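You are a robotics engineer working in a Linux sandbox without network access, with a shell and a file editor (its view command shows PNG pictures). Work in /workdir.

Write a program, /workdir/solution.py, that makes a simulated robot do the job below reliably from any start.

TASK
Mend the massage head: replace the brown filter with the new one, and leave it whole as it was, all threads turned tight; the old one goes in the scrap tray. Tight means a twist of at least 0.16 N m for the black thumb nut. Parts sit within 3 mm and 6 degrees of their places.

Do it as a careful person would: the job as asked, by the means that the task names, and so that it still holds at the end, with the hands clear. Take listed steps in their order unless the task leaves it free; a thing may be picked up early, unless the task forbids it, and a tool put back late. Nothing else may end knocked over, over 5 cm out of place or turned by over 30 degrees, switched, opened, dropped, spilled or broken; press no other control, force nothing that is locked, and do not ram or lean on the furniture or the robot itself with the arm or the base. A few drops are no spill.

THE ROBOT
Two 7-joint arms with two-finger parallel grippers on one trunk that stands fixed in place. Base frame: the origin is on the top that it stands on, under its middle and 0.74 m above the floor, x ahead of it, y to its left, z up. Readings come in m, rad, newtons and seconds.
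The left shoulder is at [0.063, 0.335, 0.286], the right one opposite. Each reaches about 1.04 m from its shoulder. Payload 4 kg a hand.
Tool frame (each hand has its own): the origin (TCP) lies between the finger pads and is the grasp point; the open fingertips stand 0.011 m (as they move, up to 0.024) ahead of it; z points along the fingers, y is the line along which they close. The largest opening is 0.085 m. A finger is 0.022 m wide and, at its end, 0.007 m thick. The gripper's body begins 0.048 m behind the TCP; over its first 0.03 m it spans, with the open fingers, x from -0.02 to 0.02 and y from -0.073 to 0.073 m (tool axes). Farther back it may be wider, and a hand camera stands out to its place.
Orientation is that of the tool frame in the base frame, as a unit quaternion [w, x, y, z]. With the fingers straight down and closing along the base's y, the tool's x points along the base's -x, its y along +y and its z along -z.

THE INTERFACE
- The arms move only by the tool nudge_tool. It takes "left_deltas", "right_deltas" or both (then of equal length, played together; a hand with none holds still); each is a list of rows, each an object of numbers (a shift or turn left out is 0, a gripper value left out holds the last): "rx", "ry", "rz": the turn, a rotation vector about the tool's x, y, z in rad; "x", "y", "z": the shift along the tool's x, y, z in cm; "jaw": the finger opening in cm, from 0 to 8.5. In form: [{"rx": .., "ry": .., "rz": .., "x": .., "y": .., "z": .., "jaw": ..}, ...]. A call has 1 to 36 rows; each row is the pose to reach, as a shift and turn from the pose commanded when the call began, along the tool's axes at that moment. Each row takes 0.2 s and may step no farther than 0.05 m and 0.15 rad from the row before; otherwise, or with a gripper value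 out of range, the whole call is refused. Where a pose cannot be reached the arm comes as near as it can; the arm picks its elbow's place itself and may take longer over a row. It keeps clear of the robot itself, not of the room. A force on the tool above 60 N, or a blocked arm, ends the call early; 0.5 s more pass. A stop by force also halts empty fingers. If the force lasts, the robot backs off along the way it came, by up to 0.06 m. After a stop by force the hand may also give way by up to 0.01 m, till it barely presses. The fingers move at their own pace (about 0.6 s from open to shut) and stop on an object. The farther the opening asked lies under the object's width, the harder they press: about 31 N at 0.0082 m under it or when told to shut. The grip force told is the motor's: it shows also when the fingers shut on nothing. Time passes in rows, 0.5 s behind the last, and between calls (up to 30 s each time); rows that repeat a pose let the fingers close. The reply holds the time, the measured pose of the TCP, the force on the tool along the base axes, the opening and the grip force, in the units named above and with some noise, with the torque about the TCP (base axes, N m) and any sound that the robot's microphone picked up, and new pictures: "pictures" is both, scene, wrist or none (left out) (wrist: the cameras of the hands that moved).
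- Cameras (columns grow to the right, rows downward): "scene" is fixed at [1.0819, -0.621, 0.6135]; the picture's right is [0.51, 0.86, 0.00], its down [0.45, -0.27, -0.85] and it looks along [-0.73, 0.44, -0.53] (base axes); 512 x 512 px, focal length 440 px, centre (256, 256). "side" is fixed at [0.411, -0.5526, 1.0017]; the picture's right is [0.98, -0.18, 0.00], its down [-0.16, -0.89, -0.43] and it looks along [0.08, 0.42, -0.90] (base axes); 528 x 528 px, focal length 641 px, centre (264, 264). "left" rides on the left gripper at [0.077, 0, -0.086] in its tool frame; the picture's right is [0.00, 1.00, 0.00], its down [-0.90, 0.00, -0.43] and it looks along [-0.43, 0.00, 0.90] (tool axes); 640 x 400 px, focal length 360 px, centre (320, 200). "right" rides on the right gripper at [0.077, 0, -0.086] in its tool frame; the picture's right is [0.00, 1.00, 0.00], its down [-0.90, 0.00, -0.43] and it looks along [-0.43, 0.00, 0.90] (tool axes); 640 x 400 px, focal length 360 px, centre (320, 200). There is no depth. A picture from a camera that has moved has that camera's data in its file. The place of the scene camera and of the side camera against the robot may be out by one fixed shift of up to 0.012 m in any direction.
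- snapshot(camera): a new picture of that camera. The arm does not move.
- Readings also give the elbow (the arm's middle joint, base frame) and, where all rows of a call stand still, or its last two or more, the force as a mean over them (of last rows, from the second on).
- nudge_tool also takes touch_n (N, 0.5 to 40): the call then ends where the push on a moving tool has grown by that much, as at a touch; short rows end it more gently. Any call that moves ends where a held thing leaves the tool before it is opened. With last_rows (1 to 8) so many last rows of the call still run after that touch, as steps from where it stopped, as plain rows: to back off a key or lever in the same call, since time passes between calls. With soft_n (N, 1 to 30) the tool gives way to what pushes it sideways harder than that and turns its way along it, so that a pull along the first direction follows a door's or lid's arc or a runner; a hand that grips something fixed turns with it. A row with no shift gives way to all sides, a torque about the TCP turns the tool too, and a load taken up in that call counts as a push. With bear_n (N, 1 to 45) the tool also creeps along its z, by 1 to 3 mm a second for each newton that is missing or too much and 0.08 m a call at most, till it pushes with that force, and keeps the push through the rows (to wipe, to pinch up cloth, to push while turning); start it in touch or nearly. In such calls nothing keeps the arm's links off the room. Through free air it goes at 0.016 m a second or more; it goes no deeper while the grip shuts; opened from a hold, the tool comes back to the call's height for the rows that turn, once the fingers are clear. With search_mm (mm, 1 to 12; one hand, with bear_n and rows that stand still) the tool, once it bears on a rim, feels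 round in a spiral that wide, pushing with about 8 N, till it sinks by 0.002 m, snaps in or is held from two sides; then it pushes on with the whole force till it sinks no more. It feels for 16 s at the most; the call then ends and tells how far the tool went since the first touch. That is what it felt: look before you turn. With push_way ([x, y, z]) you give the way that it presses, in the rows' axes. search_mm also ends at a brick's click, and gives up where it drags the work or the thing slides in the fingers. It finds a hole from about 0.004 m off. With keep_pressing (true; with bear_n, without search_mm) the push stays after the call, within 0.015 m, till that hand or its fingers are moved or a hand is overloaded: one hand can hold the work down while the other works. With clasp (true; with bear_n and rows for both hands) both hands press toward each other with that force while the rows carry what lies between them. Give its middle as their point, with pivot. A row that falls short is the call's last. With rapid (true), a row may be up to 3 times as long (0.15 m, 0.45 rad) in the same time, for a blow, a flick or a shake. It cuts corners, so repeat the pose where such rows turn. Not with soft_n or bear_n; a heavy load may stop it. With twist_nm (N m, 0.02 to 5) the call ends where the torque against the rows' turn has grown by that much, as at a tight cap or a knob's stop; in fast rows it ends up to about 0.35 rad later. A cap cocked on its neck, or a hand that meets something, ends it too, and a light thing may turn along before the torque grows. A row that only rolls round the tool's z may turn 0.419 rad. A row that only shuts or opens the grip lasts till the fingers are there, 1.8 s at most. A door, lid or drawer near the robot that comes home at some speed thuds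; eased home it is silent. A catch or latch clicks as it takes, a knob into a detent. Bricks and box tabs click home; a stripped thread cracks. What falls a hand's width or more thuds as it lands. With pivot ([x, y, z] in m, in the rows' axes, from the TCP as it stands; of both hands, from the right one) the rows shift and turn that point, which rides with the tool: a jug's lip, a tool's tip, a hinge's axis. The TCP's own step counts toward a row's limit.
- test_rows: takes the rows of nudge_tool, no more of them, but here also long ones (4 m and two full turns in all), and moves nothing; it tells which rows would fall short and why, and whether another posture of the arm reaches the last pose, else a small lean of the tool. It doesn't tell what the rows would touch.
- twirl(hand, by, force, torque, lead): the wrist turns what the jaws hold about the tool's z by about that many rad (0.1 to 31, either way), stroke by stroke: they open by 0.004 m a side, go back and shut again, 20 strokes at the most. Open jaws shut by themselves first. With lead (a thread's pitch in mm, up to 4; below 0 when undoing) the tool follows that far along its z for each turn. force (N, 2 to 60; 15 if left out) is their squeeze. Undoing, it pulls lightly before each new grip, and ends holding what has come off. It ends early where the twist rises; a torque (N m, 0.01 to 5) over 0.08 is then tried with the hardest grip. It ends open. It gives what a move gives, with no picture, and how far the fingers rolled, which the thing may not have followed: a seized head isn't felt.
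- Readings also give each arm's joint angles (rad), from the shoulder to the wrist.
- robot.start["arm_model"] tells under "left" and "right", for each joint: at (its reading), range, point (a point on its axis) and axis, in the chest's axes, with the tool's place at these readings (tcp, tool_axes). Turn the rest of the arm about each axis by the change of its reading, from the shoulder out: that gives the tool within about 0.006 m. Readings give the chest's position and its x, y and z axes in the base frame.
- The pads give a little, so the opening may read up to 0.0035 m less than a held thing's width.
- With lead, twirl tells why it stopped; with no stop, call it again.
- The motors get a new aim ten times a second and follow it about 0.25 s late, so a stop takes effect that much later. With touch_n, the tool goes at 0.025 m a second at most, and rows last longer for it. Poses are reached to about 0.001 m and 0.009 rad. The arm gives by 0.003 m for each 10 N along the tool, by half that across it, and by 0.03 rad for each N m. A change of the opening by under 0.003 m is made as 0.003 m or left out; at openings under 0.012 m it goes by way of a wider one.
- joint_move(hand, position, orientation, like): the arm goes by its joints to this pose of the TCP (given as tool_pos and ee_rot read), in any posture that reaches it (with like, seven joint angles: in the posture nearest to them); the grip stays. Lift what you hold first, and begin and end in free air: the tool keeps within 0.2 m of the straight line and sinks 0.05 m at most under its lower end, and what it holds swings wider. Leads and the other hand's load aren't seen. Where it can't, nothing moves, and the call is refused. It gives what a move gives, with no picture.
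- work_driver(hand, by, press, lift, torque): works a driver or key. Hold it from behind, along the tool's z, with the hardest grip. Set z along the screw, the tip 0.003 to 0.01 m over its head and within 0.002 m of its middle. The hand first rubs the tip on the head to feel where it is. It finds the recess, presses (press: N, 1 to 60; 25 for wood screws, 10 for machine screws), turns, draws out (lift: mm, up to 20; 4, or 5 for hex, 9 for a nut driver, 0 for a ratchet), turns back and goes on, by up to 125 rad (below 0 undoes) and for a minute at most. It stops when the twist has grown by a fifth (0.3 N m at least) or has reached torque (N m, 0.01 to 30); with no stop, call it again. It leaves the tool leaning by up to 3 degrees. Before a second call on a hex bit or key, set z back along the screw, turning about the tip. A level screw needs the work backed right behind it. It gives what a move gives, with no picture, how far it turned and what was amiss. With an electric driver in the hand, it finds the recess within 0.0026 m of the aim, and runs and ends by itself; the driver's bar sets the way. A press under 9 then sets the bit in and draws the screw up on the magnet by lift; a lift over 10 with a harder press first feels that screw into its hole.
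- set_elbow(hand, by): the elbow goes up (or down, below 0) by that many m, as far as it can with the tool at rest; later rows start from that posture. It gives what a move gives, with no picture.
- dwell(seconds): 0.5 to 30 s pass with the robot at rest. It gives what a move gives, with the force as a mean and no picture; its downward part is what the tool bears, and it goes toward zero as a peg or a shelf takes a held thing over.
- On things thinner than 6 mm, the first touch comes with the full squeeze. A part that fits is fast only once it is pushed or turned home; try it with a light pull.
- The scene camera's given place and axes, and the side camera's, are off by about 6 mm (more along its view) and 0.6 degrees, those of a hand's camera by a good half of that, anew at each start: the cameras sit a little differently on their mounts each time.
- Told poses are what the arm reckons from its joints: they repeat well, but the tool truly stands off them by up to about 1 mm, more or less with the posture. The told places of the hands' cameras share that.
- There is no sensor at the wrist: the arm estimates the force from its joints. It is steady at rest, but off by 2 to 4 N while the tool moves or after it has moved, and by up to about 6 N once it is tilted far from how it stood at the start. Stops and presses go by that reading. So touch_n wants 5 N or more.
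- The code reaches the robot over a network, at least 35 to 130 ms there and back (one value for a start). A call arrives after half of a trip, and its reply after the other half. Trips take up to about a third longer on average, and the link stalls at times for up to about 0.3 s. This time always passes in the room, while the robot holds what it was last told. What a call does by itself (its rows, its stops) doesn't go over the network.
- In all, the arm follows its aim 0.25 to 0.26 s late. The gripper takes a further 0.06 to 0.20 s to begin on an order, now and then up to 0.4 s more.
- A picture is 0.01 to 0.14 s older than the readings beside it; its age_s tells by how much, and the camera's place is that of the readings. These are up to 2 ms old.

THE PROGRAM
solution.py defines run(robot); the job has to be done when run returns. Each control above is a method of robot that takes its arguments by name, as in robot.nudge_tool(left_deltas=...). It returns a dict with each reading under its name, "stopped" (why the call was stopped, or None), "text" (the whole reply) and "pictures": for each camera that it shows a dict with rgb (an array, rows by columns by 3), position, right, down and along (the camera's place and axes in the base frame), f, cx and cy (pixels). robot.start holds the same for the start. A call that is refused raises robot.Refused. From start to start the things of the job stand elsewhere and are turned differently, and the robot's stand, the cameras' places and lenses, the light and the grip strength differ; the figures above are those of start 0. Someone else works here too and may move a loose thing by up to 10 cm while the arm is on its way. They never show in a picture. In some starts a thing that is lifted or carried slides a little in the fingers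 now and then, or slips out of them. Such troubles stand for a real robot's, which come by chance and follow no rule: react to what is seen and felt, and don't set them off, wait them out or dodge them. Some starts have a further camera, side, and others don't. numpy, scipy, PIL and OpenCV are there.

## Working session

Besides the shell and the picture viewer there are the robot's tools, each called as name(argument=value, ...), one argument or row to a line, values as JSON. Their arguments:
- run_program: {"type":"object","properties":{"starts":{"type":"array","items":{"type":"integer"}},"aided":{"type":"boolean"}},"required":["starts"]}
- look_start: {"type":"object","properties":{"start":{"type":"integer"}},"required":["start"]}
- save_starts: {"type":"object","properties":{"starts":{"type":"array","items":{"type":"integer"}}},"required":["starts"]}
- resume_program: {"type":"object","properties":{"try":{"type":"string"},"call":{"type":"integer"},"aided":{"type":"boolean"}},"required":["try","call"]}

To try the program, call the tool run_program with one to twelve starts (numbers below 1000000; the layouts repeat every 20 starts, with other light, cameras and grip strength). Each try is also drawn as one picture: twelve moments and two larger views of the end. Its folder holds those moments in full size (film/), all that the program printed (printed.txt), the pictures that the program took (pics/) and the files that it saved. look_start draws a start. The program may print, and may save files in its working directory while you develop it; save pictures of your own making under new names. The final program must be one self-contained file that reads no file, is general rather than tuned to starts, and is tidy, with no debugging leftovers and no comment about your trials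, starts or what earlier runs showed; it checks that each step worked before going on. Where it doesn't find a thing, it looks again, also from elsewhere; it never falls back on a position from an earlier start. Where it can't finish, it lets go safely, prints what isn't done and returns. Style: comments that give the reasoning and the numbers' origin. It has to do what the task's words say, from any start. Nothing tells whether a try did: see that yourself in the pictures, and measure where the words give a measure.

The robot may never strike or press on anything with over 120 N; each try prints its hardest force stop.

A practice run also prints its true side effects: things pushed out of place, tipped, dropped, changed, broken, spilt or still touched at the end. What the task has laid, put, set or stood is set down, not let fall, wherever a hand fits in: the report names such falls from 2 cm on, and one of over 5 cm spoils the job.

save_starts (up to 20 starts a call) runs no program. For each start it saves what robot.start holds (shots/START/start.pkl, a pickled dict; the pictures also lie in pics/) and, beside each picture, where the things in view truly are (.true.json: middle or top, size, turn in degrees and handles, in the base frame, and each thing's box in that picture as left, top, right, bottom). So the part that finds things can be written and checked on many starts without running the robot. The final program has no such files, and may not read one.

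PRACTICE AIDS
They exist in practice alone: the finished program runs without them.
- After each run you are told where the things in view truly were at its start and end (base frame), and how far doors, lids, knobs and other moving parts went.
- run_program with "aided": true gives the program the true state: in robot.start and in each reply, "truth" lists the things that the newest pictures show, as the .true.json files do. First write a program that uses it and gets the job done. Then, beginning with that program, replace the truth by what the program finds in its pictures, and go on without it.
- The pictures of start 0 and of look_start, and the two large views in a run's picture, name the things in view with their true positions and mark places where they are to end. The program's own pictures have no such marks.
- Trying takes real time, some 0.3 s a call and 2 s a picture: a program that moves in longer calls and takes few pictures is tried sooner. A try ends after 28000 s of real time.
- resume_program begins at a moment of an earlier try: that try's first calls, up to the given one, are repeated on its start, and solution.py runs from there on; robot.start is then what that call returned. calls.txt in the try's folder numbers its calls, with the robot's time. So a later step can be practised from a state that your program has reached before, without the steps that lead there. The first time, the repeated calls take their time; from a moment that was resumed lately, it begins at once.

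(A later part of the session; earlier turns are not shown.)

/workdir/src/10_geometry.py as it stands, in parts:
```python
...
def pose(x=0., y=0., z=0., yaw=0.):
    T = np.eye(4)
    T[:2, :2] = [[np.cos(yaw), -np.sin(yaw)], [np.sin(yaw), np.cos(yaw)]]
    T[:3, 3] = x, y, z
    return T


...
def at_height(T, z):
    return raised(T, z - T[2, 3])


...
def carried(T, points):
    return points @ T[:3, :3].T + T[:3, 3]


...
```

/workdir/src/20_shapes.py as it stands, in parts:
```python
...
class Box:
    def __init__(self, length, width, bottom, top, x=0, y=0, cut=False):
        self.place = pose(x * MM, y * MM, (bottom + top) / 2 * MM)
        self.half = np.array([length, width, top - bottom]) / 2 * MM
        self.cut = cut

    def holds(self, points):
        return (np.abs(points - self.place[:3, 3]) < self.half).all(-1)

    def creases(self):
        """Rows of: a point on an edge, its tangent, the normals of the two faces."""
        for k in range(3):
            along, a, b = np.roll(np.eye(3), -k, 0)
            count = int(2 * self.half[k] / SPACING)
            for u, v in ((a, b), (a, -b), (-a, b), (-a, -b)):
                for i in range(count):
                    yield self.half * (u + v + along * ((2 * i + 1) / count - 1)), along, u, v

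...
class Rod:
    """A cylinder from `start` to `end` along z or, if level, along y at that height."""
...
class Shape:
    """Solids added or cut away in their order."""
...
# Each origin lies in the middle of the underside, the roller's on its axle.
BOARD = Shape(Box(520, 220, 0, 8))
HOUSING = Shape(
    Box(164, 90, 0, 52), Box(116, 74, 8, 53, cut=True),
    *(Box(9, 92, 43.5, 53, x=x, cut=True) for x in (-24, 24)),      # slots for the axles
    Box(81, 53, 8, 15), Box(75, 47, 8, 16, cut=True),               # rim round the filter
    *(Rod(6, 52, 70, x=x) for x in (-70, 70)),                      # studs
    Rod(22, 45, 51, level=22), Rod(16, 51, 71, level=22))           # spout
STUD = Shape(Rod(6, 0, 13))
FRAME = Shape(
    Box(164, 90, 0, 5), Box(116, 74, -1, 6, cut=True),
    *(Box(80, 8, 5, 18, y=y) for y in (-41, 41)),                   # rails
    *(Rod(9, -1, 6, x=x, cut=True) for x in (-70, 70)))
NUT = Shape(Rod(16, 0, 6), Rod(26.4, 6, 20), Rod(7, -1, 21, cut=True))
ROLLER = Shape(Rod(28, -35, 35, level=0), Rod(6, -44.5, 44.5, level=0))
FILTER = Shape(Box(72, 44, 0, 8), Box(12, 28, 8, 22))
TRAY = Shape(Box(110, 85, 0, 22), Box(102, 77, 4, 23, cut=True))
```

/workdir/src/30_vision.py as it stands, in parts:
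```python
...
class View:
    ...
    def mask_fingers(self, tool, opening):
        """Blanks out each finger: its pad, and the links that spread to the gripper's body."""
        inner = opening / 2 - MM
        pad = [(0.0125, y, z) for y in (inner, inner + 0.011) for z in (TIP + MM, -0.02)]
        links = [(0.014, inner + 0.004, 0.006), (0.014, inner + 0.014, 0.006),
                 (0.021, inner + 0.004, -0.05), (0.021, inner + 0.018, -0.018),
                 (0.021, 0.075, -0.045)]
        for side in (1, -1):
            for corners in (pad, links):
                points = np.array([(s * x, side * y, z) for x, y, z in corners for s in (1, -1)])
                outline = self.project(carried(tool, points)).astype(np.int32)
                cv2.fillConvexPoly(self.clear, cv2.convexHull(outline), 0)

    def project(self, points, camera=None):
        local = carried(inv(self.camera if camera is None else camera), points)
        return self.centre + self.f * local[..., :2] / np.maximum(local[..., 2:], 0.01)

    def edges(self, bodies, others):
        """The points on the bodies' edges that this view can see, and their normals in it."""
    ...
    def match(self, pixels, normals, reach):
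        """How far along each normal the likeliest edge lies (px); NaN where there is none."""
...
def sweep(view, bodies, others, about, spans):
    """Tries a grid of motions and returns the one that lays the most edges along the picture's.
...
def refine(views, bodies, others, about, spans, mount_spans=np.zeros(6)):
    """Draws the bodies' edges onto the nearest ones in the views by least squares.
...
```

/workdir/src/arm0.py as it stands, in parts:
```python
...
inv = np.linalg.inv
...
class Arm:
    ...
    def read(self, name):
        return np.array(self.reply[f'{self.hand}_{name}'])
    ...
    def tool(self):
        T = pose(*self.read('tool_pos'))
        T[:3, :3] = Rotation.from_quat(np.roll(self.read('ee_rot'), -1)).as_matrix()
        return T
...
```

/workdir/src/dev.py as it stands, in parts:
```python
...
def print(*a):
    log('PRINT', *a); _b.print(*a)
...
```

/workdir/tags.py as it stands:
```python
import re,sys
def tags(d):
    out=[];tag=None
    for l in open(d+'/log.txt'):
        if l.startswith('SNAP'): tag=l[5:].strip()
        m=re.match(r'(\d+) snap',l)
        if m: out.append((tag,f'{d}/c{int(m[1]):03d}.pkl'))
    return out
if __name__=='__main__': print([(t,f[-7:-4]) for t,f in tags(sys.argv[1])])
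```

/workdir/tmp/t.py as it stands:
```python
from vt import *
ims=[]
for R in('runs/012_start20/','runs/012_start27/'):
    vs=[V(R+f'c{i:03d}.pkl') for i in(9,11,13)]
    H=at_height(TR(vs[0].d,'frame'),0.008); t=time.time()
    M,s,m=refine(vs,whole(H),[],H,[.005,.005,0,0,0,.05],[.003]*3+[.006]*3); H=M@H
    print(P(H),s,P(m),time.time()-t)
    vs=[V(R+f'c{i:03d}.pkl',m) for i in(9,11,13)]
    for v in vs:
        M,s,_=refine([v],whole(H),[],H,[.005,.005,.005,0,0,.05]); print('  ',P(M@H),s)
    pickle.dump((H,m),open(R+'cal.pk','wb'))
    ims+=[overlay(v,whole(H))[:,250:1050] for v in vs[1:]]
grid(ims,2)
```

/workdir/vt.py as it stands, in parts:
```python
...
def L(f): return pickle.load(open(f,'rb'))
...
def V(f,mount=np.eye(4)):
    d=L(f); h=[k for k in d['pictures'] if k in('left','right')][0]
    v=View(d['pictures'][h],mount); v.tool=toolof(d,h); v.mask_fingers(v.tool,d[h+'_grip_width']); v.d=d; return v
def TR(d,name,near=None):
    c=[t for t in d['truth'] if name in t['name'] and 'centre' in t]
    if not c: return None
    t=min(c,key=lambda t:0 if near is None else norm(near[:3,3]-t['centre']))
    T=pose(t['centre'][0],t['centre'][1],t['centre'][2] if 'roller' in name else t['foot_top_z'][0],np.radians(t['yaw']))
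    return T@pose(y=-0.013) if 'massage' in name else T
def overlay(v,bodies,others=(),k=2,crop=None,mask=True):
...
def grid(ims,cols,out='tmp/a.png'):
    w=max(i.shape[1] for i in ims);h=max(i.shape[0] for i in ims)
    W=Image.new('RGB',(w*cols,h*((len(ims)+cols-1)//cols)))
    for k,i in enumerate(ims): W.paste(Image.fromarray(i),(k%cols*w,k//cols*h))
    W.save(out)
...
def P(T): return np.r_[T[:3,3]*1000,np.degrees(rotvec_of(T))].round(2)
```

View /workdir/tmp/a.png

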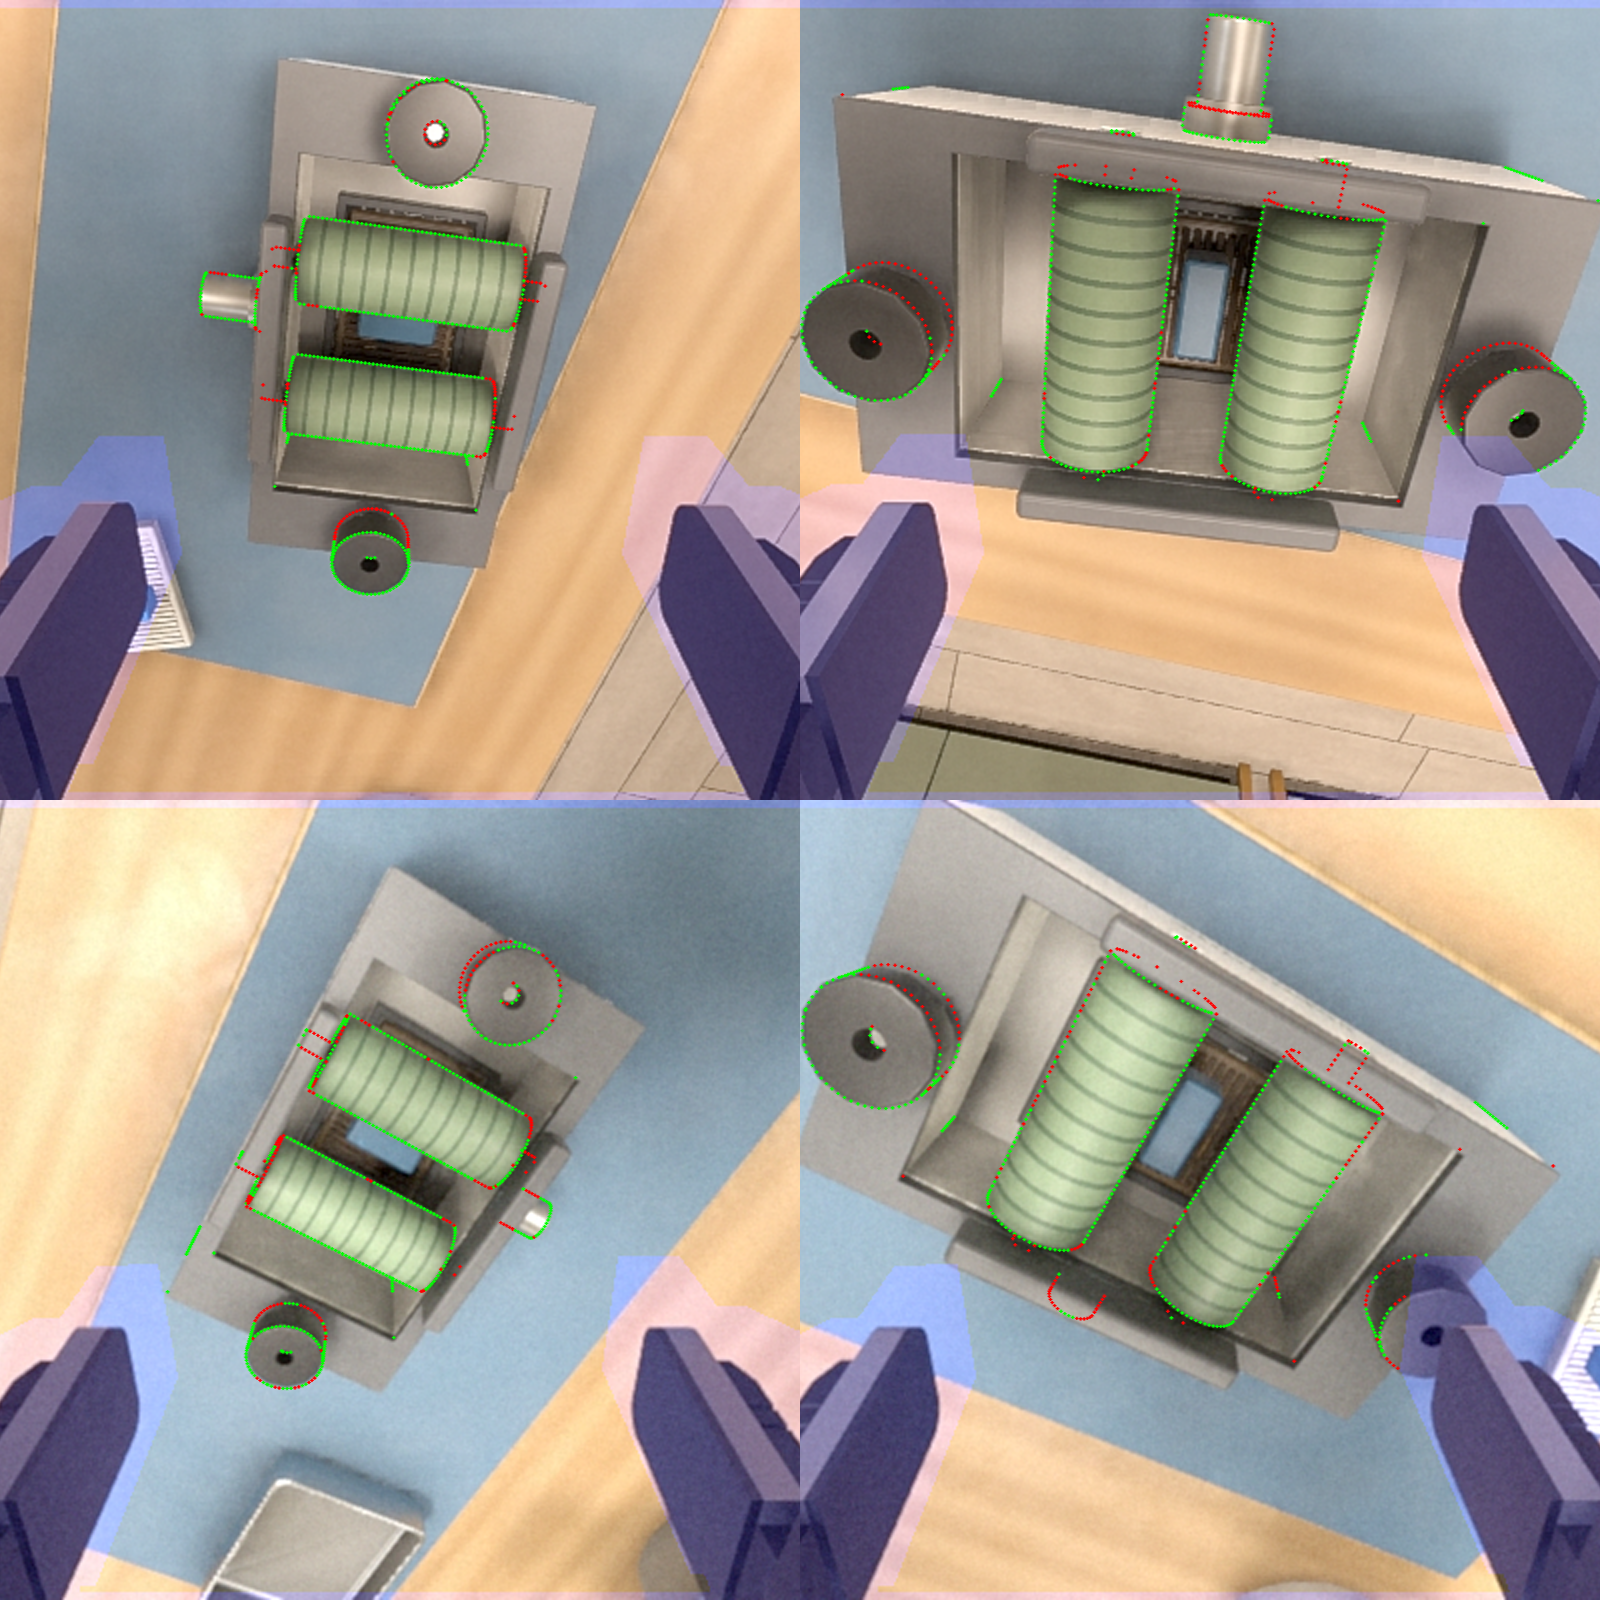

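```bash
cd /workdir && python3 - <<'E'
import re
s=open('src/20_shapes.py').read()
s=s.replace("""        self.place = pose(x * MM, y * MM, (bottom + top) / 2 * MM)
""","""        self.middle = np.array([x, y, (bottom + top) / 2]) * MM
""").replace("points - self.place[:3, 3]) < self.half","points - self.middle) < self.half")
s=s.replace("""                for i in range(count):
                    yield self.half * (u + v + along * ((2 * i + 1) / count - 1)), along, u, v""","""                for s in (2 * np.arange(count) + 1) / max(count, 1) - 1:
                    yield self.middle + self.half * (u + v + s * along), along, u, v""")
open('src/20_shapes.py','w').write(s)
s=open('src/30_vision.py').read()
s=s.replace("""        inner = opening / 2 - MM
""","""        tool = tool @ pose(z=-0.0125 * (opening / 0.085) ** 3)     # open fingers draw back
        inner = opening / 2 - MM
""")
open('src/30_vision.py','w').write(s)
E
./py tmp/t.py
```

```text
[ 394.78 -235.95    8.      0.      0.      8.08] 0.7829420220412074 [-3.48  3.36  2.53 -0.1  -0.2  -0.07] 0.5227279663085938
   [ 394.74 -235.94    7.95    0.      0.      8.05] 0.7485590778097982
   [ 394.83 -235.94    7.98    0.      0.      8.08] 0.8227272727272728
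   [ 394.75 -235.97    8.06    0.      0.      8.09] 0.7428958051420839
[ 290.06 -159.87    8.      0.      0.     84.88] 0.759487776484284 [ 0.84 -1.65 -1.96 -0.1   0.05  0.37] 0.3700547218322754
   [ 290.1  -159.86    7.89    0.      0.     84.95] 0.7484745762711864
   [ 290.14 -159.91    8.07    0.      0.     84.92] 0.7914303717706365
   [ 290.05 -159.89    8.11    0.      0.     84.79] 0.7714078374455733
```

View /workdir/tmp/a.png

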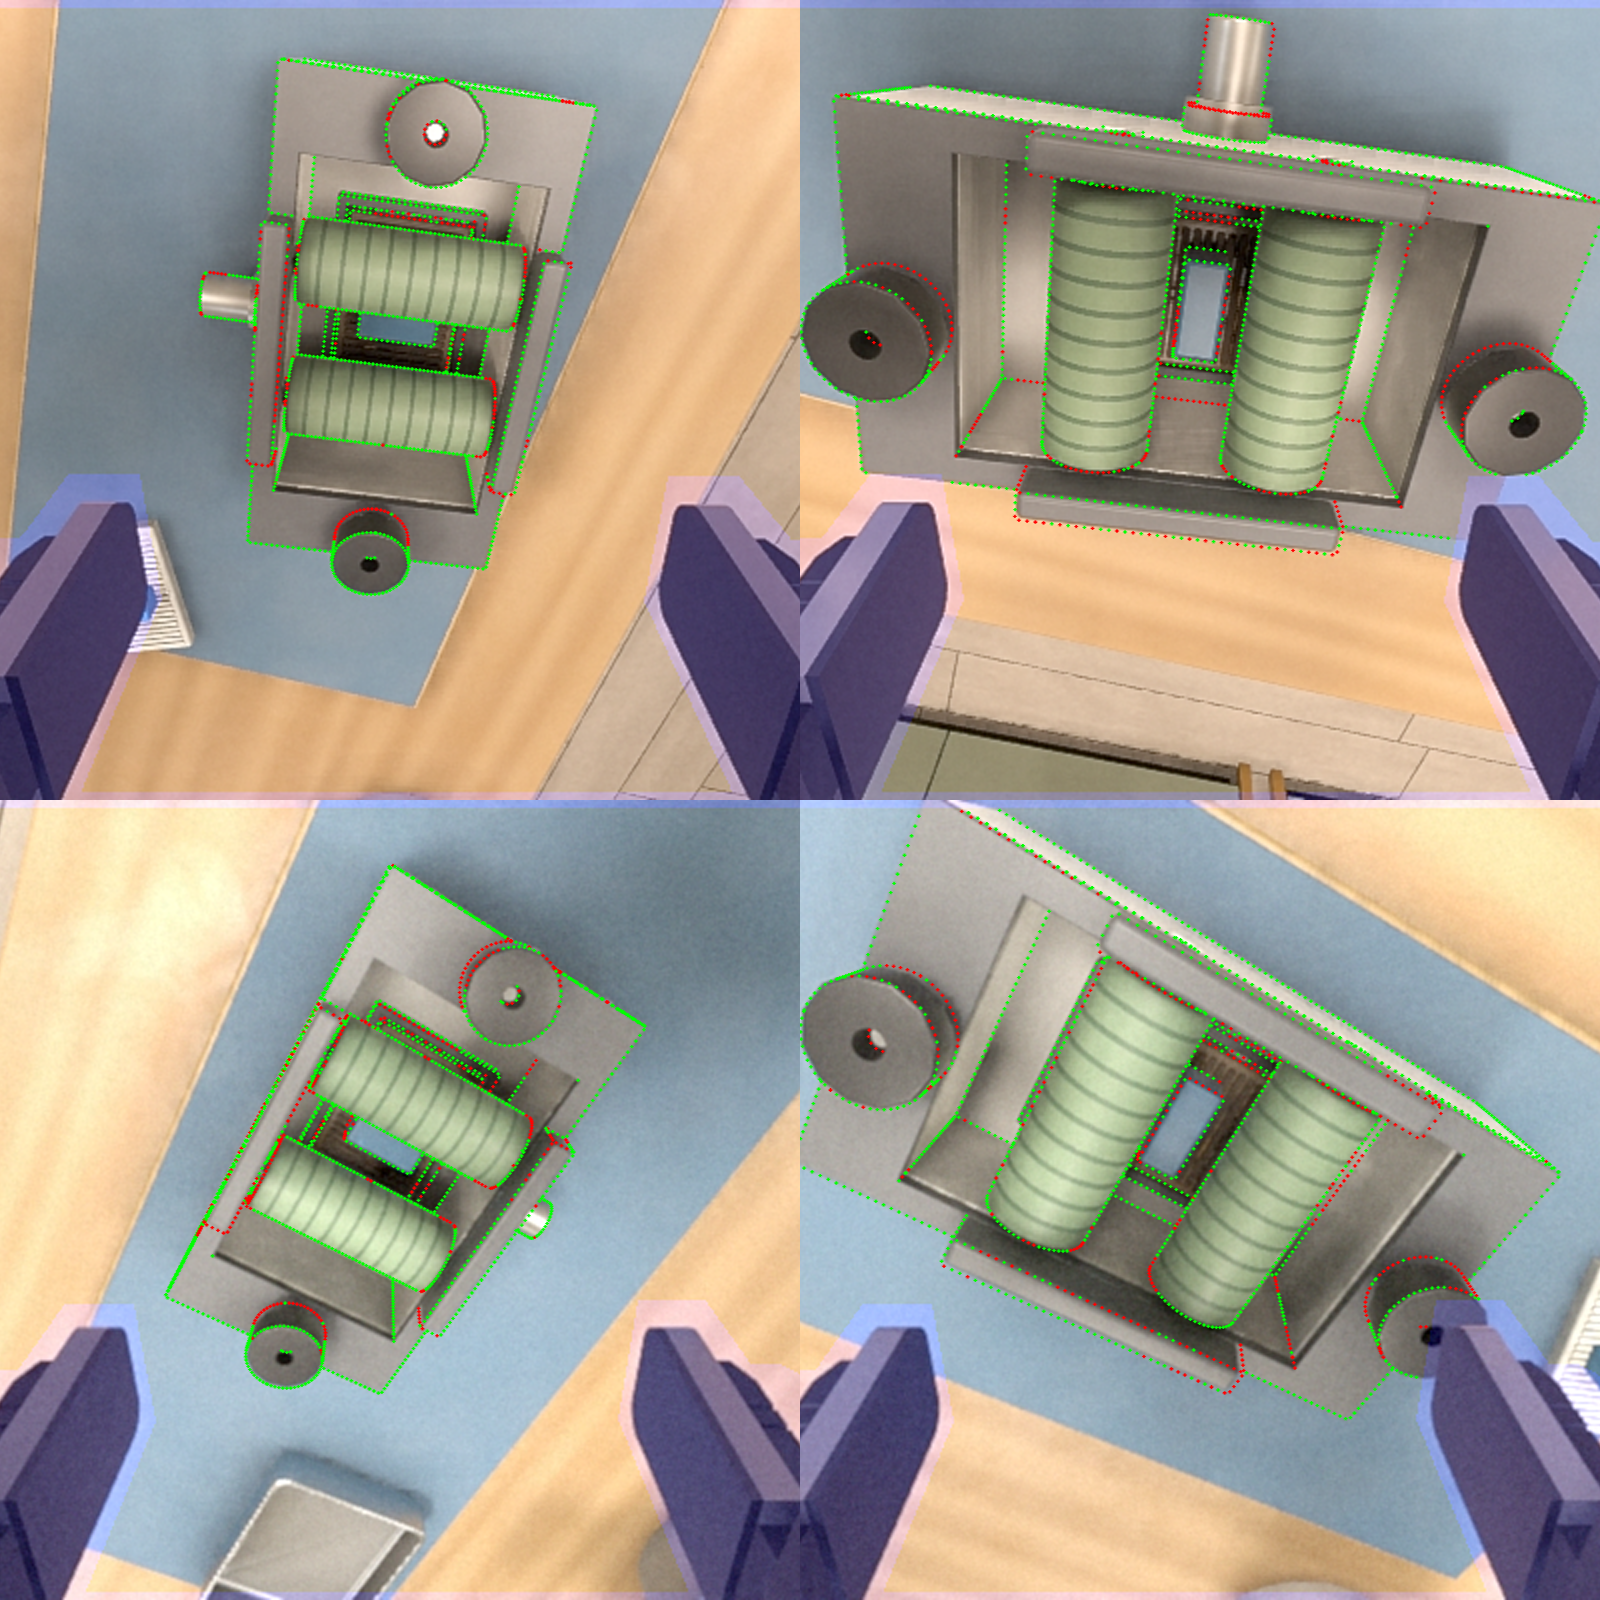

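```bash
cd /workdir && python3 - <<'E'
s=open('src/20_shapes.py').read()
s=s[:s.index("BOARD = Shape")]+'''BOARD = Shape(Box(520, 220, 0, 8))
HOUSING = Shape(
    Box(164, 90, 0, 52), Box(116, 74, 8, 52, cut=True),
    *(Box(9, 8, 43.5, 52, x, y, cut=True) for x in (-24, 24) for y in (-41, 41)),   # axle slots
    Box(81, 53, 8, 15), Box(75, 47, 8, 15, cut=True),               # rim round the filter
    *(Rod(6, 52, 70, x) for x in (-70, 70)),                        # studs
    Rod(22, 45, 53, level=22), Rod(16, 53, 71, level=22))           # spout
STUD = Shape(Rod(6, 0, 13))
FRAME = Shape(
    Box(164, 90, 0, 5), Box(116, 74, 0, 5, cut=True),
    *(Box(79.4, 7.5, 5, 17.7, y=y) for y in (-41, 41)),             # rails, less their rounding
    *(Rod(9, 0, 5, x, cut=True) for x in (-70, 70)))
NUT = Shape(Rod(16, 0, 8), Rod(26.4, 8, 20), Rod(7, 0, 20, cut=True))
ROLLER = Shape(Rod(28, -34.6, 34.6, level=0), Rod(6, -44.5, 44.5, level=0))
FILTER = Shape(Box(72, 44, 0, 8), Box(11.5, 27.5, 8, 21.7))
TRAY = Shape(Box(110, 85, 0, 22), Box(102, 77, 4, 22, cut=True))

'''
open('src/20_shapes.py','w').write(s)
E
./py tmp/t.py; cat > tmp/t2.py <<'E'
from vt import *
m20=L('runs/012_start20/cal.pk')[1]; m27=L('runs/012_start27/cal.pk')[1]
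ims=[]
def one(f,name,shape,z=None,r=130,k=2):
    v=V(f,m27 if 'start27' in f else m20); T=TR(v.d,name,v.tool)
    if z is not None: T=at_height(T,z)
    b=[(shape,T)]; t=time.time()
    M=sweep(v,b,[],T,[.004,.004,0,0,0,0 if shape is NUT else .05]); T1=M@T
    M,s,_=refine([v],[(shape,T1)],[],T1,[.004,.004,0,0,0,0 if shape is NUT else .05]); T2=M@T1
    M,s3,_=refine([v],[(shape,T2)],[],T2,[.004,.004,.004,.05,0 if shape is ROLLER else .05,0 if shape is NUT else .05])
    print(f[5:],name,P(inv(T)@T2),round(s,2),P(inv(T)@M@T2),round(s3,2),round(time.time()-t,2))
    ims.append(overlay(v,[(shape,T2)],crop=(T2,r),k=k))
A='runs/012_start20/c%03d.pkl';B='runs/012_start27/c%03d.pkl';C='runs/013_start20/c%03d.pkl'
one(C%44,'massage',HOUSING,.008,200,2);one(C%46,'massage',HOUSING,.008,200,2)
one(A%102,'frame',FRAME,.008,200);one(C%42,'tray',TRAY,.008,200)
grid(ims,2); ims=[]
one(A%50,'nut',NUT,.008,65,4);one(A%40,'nut',NUT,None,65,4);one(C%129,'nut',NUT,None,65,4)
one(C%52,'new',FILTER,.008);one(C%56,'new',FILTER,.008);one(C%29,'brown',FILTER,.016)
one(C%71,'roller',ROLLER,.014);one(C%80,'roller',ROLLER);one(B%7,'new',FILTER,.008,65,4)
grid(ims,3,'tmp/b.png')
E
./py tmp/t2.py
```

```text
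[ 394.77 -235.94    8.      0.      0.      8.21] 0.8068509411565202 [-3.3   3.12  2.9  -0.13 -0.23 -0.21] 0.490464448928833
   [ 394.75 -235.93    8.04    0.      0.      8.2 ] 0.7786377708978328
   [ 394.81 -235.93    8.05    0.      0.      8.19] 0.8648233486943164
   [ 394.76 -235.99    8.      0.      0.      8.23] 0.7608267716535433
[ 290.   -159.88    8.      0.      0.     84.84] 0.7542905692438403 [ 1.3  -1.53 -1.64 -0.04 -0.07  0.36] 0.483614444732666
   [ 290.07 -159.85    7.81    0.      0.     84.91] 0.7352647352647352
   [ 289.99 -159.93    8.12    0.      0.     84.83] 0.7955465587044535
   [ 290.   -159.87    8.08    0.      0.     84.78] 0.7367601246105919
013_start20/c044.pkl massage [-0.17  0.18  0.    0.    0.   -0.18] 0.81 [-0.22  0.4  -0.61  0.14  0.29 -0.09] 0.9 0.2
013_start20/c046.pkl massage [ 0.04  0.35  0.    0.    0.   -0.12] 0.84 [ 0.04  0.32  0.08 -0.06  0.03 -0.12] 0.82 0.19
012_start20/c102.pkl frame [-0.31 -0.88  0.    0.    0.   -0.04] 0.83 [-0.31 -1.02 -0.72  0.18 -0.23 -0.1 ] 0.84 0.09
013_start20/c042.pkl tray [-0.65 -2.91  0.    0.    0.    0.04] 0.44 [-1.71 -3.   -0.04 -1.95 -4.12  0.88] 0.55 0.08
012_start20/c050.pkl nut [-0.26  0.23  0.    0.    0.    0.  ] 0.69 [ 0.4   1.27 -3.54 -0.92 -0.32  0.  ] 0.94 0.03
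012_start20/c040.pkl nut [0.5  1.08 0.   0.   0.   0.  ] 0.67 [ 0.96  1.94 -1.99 -0.73  0.47 -0.  ] 0.99 0.03
013_start20/c129.pkl nut [0.61 0.61 0.   0.   0.   0.  ] 0.62 [ 1.35  2.37 -2.78  0.46  0.06  0.  ] 0.96 0.03
013_start20/c052.pkl new [-0.32  0.21  0.    0.    0.    0.68] 0.94 [-0.31 -0.27 -1.21 -0.73 -0.05  0.53] 0.97 0.06
013_start20/c056.pkl new [-0.59 -0.22  0.    0.    0.    0.3 ] 0.5 [-0.34 -1.08 -0.39 -4.92 -0.49  0.48] 0.91 0.04
013_start20/c029.pkl brown [-0.45 -0.55  0.    0.    0.   -0.19] 0.78 [-0.39 -1.55 -0.98 -2.74 -0.54  0.2 ] 0.9 0.05
013_start20/c071.pkl roller [-0.77  0.13  0.    0.    0.    0.09] 0.7 [-0.78 -1.18 -2.2  -1.41 -0.    0.19] 0.8 0.04
013_start20/c080.pkl roller [-0.17 -0.58  0.    0.    0.   -0.09] 0.53 [-0.07 -1.03 -0.87 -0.01  0.   -0.25] 0.61 0.06
012_start27/c007.pkl new [-0.7   0.24  0.    0.    0.    0.23] 0.88 [-2.09 -0.53 -2.51 -2.93  0.12  0.15] 0.84 0.04
```

View /workdir/tmp/a.png

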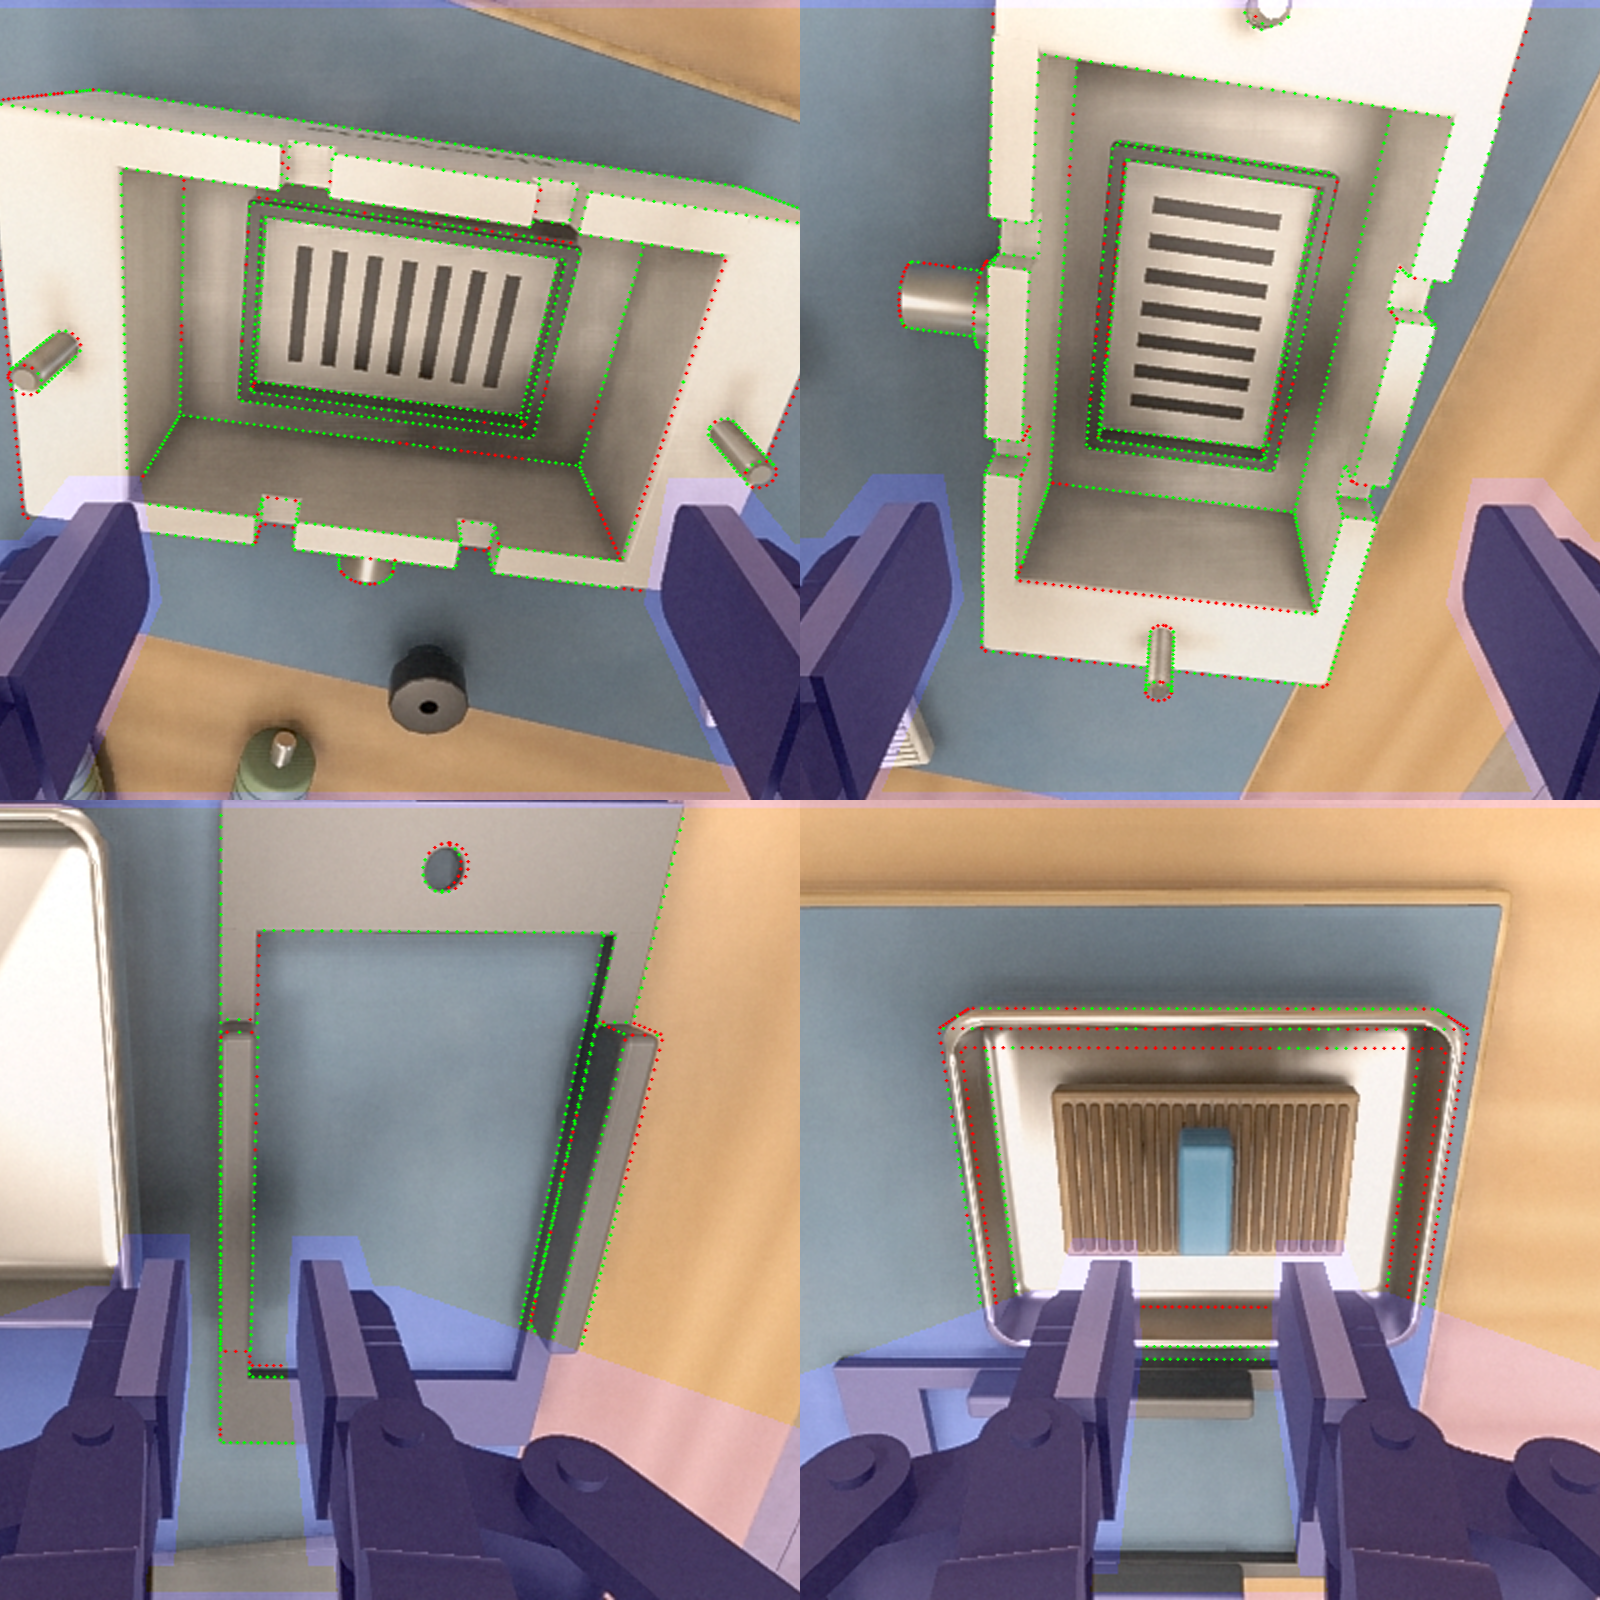

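View /workdir/tmp/b.png

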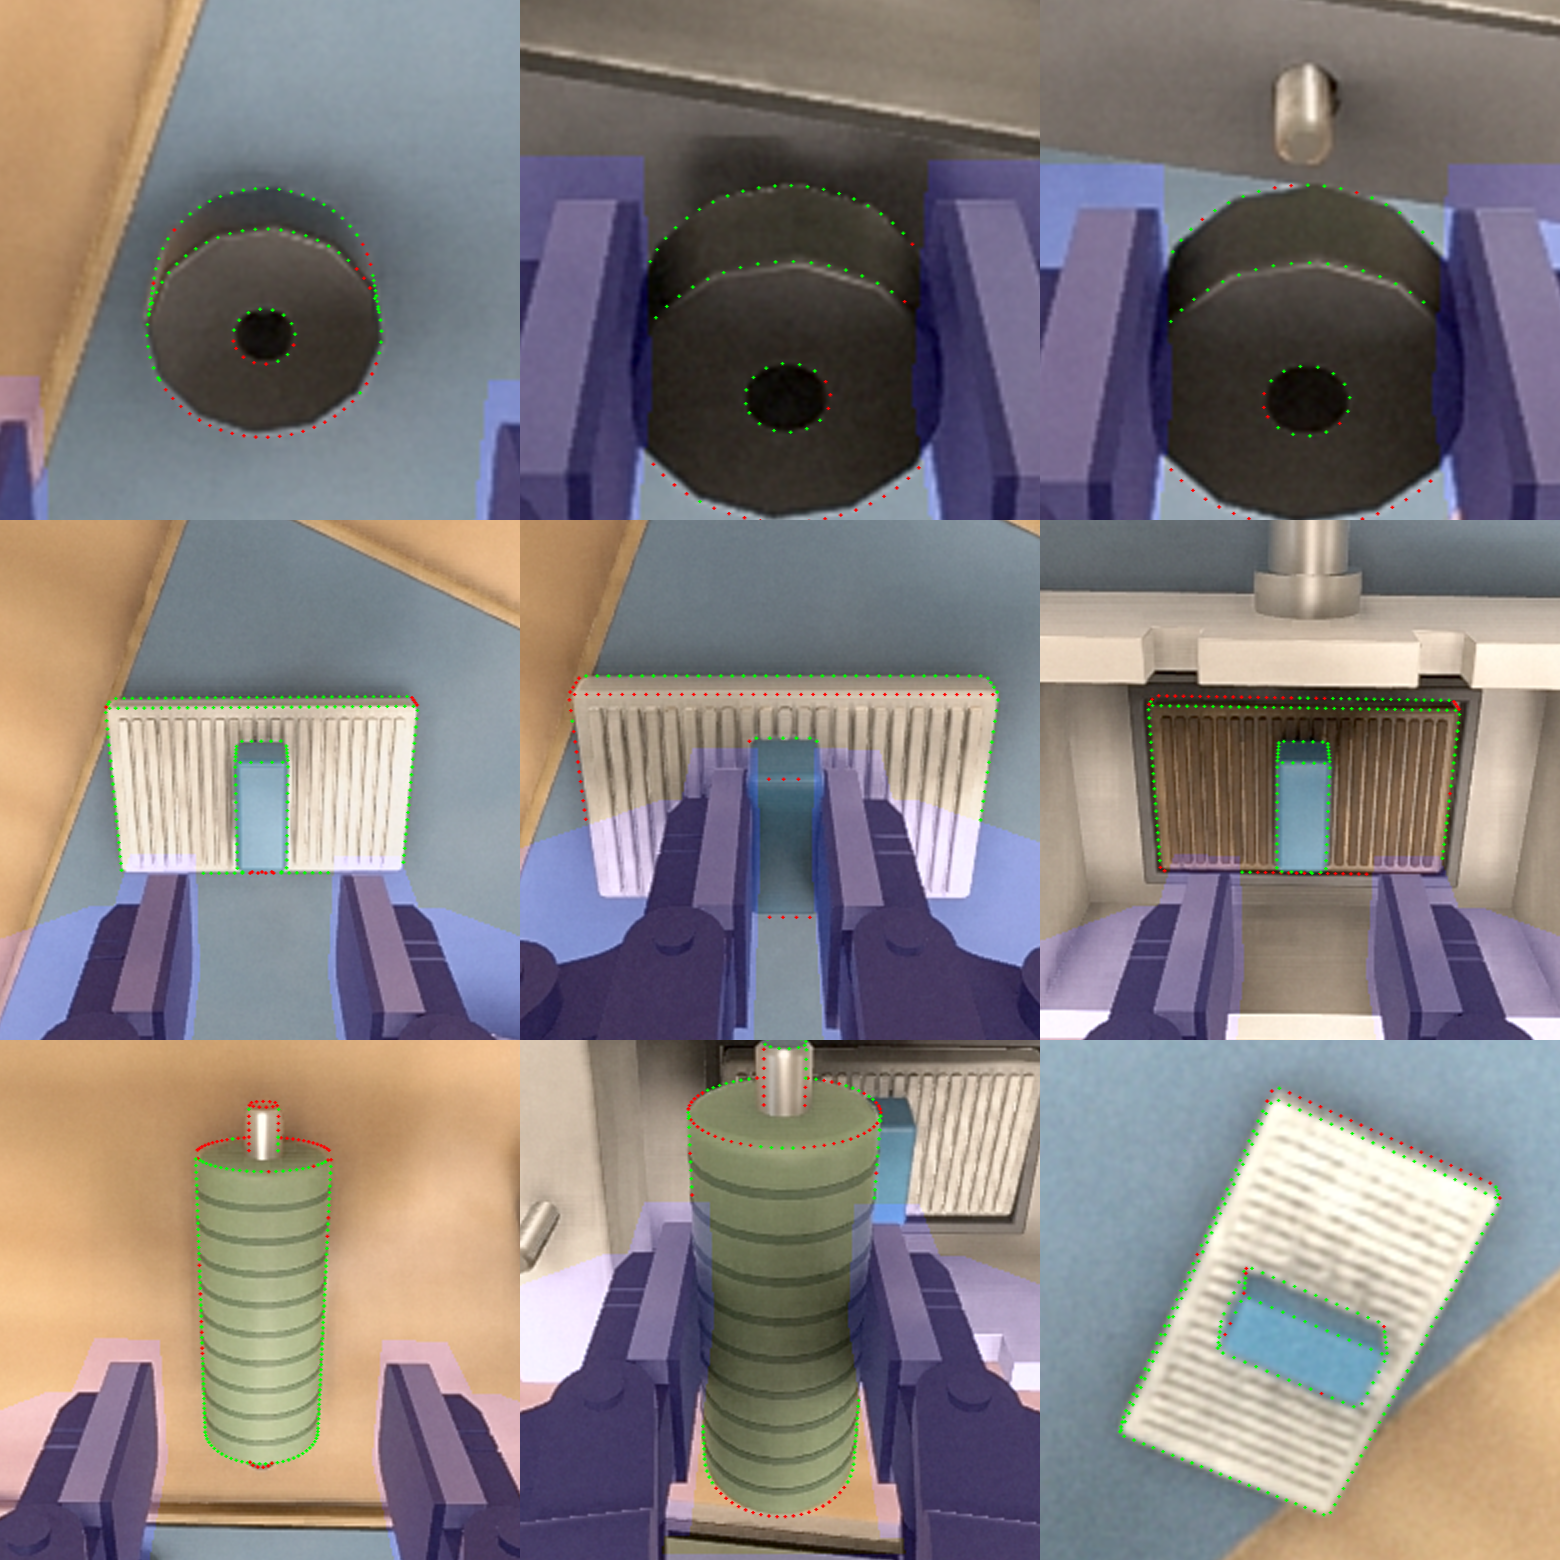

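```bash
cd /workdir && python3 - <<'E'
s=open('src/30_vision.py').read()
a=s.index("        inner = opening / 2 - MM"); b=s.index("    def project")
s=s[:a]+'''        inner = opening / 2 / MM
        pad = [(11.5, inner + y, z) for y in (-0.5, 9) for z in (24, -15)]
        link = [(7.5, inner + 13, 13), (7.5, inner + 4, 13), (14, inner + 3, -25),
                (14, inner + 19, -15), (14, inner + 19, -25)]
        lever = [(20, inner + 3, -16), (20, inner + 18, -16), (20, 6, -60), (20, 22, -60)]
        outer = [(15, inner + 19, -19), (15, inner + 32, -19), (15, 73, -50), (15, 22, -60)]
        for side in (1, -1):
            for corners in (pad, link, lever, outer):
                points = np.array([(s * x, side * y, z) for x, y, z in corners for s in (1, -1)])
                outline = self.project(carried(tool, points * MM)).astype(np.int32)
                cv2.fillConvexPoly(self.clear, cv2.convexHull(outline), 0)

'''+s[b:]
open('src/30_vision.py','w').write(s)
E
cat > tmp/dims.py <<'E'
from vt import *
m20=L('runs/012_start20/cal.pk')[1]; m27=L('runs/012_start27/cal.pk')[1]
A='runs/012_start20/c%03d.pkl';B='runs/012_start27/c%03d.pkl';C='runs/013_start20/c%03d.pkl'
AB=lambda *n:[X%i for i in n for X in(A,B)]
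CC=lambda *n:[C%i for i in n]
SH={'massage':HOUSING,'frame':FRAME,'nut':NUT,'roller':ROLLER,'filter':FILTER,'tray':TRAY}
def world(d):
    out=[]
    for t in d['truth']:
        for k,s in SH.items():
            if k in t['name'] and 'centre' in t and 'goal' not in t['name']: out.append((s,TR({'truth':[t]},k)))
    return out
def tune(name,files,make,p):
    data=[]
    for f in files:
        v=V(f,m27 if 'start27' in f else m20); T=TR(v.d,name,v.tool)
        if T is None: continue
        o=[b for b in world(v.d) if norm(b[1]-T)>1e-6]; sp=[.003,.003,.0004 if name in('nut','roller','filter') and abs(T[2,3]-v.tool[2,3])<.04 else 0,0,0,0 if name=='nut' else .03]
        T=sweep(v,[(make(**p),T)],o,T,sp)@T
        data.append([v,T,o,sp])
    def cost(p,keep=False):
        sh=make(**p); c=[]
        for e in data:
            v,T,o,sp=e; T=refine([v],[(sh,T)],o,T,[*sp[:2],0,*sp[3:]])[0]@T
            if keep: e[1]=T
            pts,n=v.edges([(sh,T)],o); m=np.nan_to_num(v.match(v.project(pts),n,3),nan=2); c.append(np.mean(np.log1p(np.minimum(m*m,4)/.25)))
        return np.mean(c)
    c0=cost(p,1); print(name,round(c0,3),end=' ')
    for st in((2,1,.5,.25) if name=='tray' else (.6,.3,.15)):
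        for k in p:
            for sg in(1,-1):
                ok=0
                while True:
                    q=dict(p,**{k:round(p[k]+sg*st,2)}); c=cost(q)
                    if c<c0-0.001: p,c0=q,c; ok=1
                    else: break
                if ok: c0=cost(p,1); break
    print(round(c0,3),p,flush=True)
w=sys.argv[1]
if w=='a':
  tune('nut',AB(15,52,24,40,44,46,50)+CC(120,127,129,136,143,145),lambda D,z,top,h:Shape(Rod(16,0,z),Rod(D,z,top),Rod(h,0,top,cut=True)),dict(D=25.6,z=8,top=20,h=6.4))
  tune('roller',AB(110,114,117)+CC(2,6,17,21,69,71,78,80,86,88,95,97),lambda D,l,d,a:Shape(Rod(D,-l,l,level=0),Rod(d,l,a,level=0),Rod(d,-a,-l,level=0)),dict(D=27.7,l=34,d=6,a=44))
  tune('filter',AB(7)+CC(23,25,27,29,33,36,38,42,50,52,56,59,61,63),lambda l,w,h,a,b,t:Shape(Box(l,w,0,h),Box(a,b,h,t)),dict(l=71.7,w=43.7,h=7.4,a=11.5,b=27.5,t=21.7))
  tune('tray',AB(5)+CC(38,42),lambda l,w,t,a,b,f:Shape(Box(l,w,0,t),Box(a,b,f,t,cut=True)),dict(l=109,w=84,t=21,a=104,b=79,f=3))
else:
  tune('frame',AB(9,11,13,89,102)+CC(103,105,118),lambda l,w,a,b,rl,rw,rt,h:Shape(Box(l,w,0,5),Box(a,b,0,5,cut=True),*(Box(rl,rw,5,rt,y=y) for y in(-41,41)),*(Rod(h,0,5,x,cut=True) for x in(-70,70))),dict(l=164,w=90,a=116,b=74,rl=79.4,rw=7.5,rt=17.7,h=8))
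  tune('massage',AB(104,106,108)+CC(23,25,44,46,48),lambda l,w,t,a,b,sw,sz,ra,rb,rt,sd,st,sl:Shape(Box(l,w,0,t),Box(a,b,8,t,cut=True),*(Box(sw,(w-b)/2,sz,t,x,y*(w+b)/4,cut=True) for x in(-24,24) for y in(-1,1)),Box(ra+6,rb+6,8,rt),Box(ra,rb,8,rt,cut=True),*(Rod(sd,t,st,x) for x in(-70,70)),Rod(22,45,53,level=22),Rod(16,53,sl,level=22)),dict(l=164,w=90,t=52,a=116,b=74,sw=9,sz=43.5,ra=75,rb=47,rt=15,sd=6,st=70,sl=71))
E
(./py tmp/dims.py a > tmp/da.txt 2>&1 &  ./py tmp/dims.py b > tmp/db.txt 2>&1; wait); cat tmp/da.txt tmp/db.txt
```

```text
nut 0.644 0.644 {'D': 25.6, 'z': 8, 'top': 20, 'h': 6.4}
roller 1.228 1.142 {'D': 28.0, 'l': 34, 'd': 7.5, 'a': 44.15}
filter 0.704 0.646 {'l': 72.0, 'w': 43.55, 'h': 7.1, 'a': 11.65, 'b': 27.2, 't': 21.55}
tray 1.448 1.132 {'l': 101.75, 'w': 82, 't': 21.5, 'a': 104, 'b': 78.75, 'f': 4}
frame 0.932 0.709 {'l': 163.85, 'w': 89.85, 'a': 116.6, 'b': 74.6, 'rl': 78.8, 'rw': 7.5, 'rt': 17.4, 'h': 8}
massage 0.78 0.626 {'l': 162.8, 'w': 90, 't': 52, 'a': 116, 'b': 74, 'sw': 9.45, 'sz': 42.45, 'ra': 75.6, 'rb': 47, 'rt': 15, 'sd': 5.7, 'st': 69.1, 'sl': 70.4}
```

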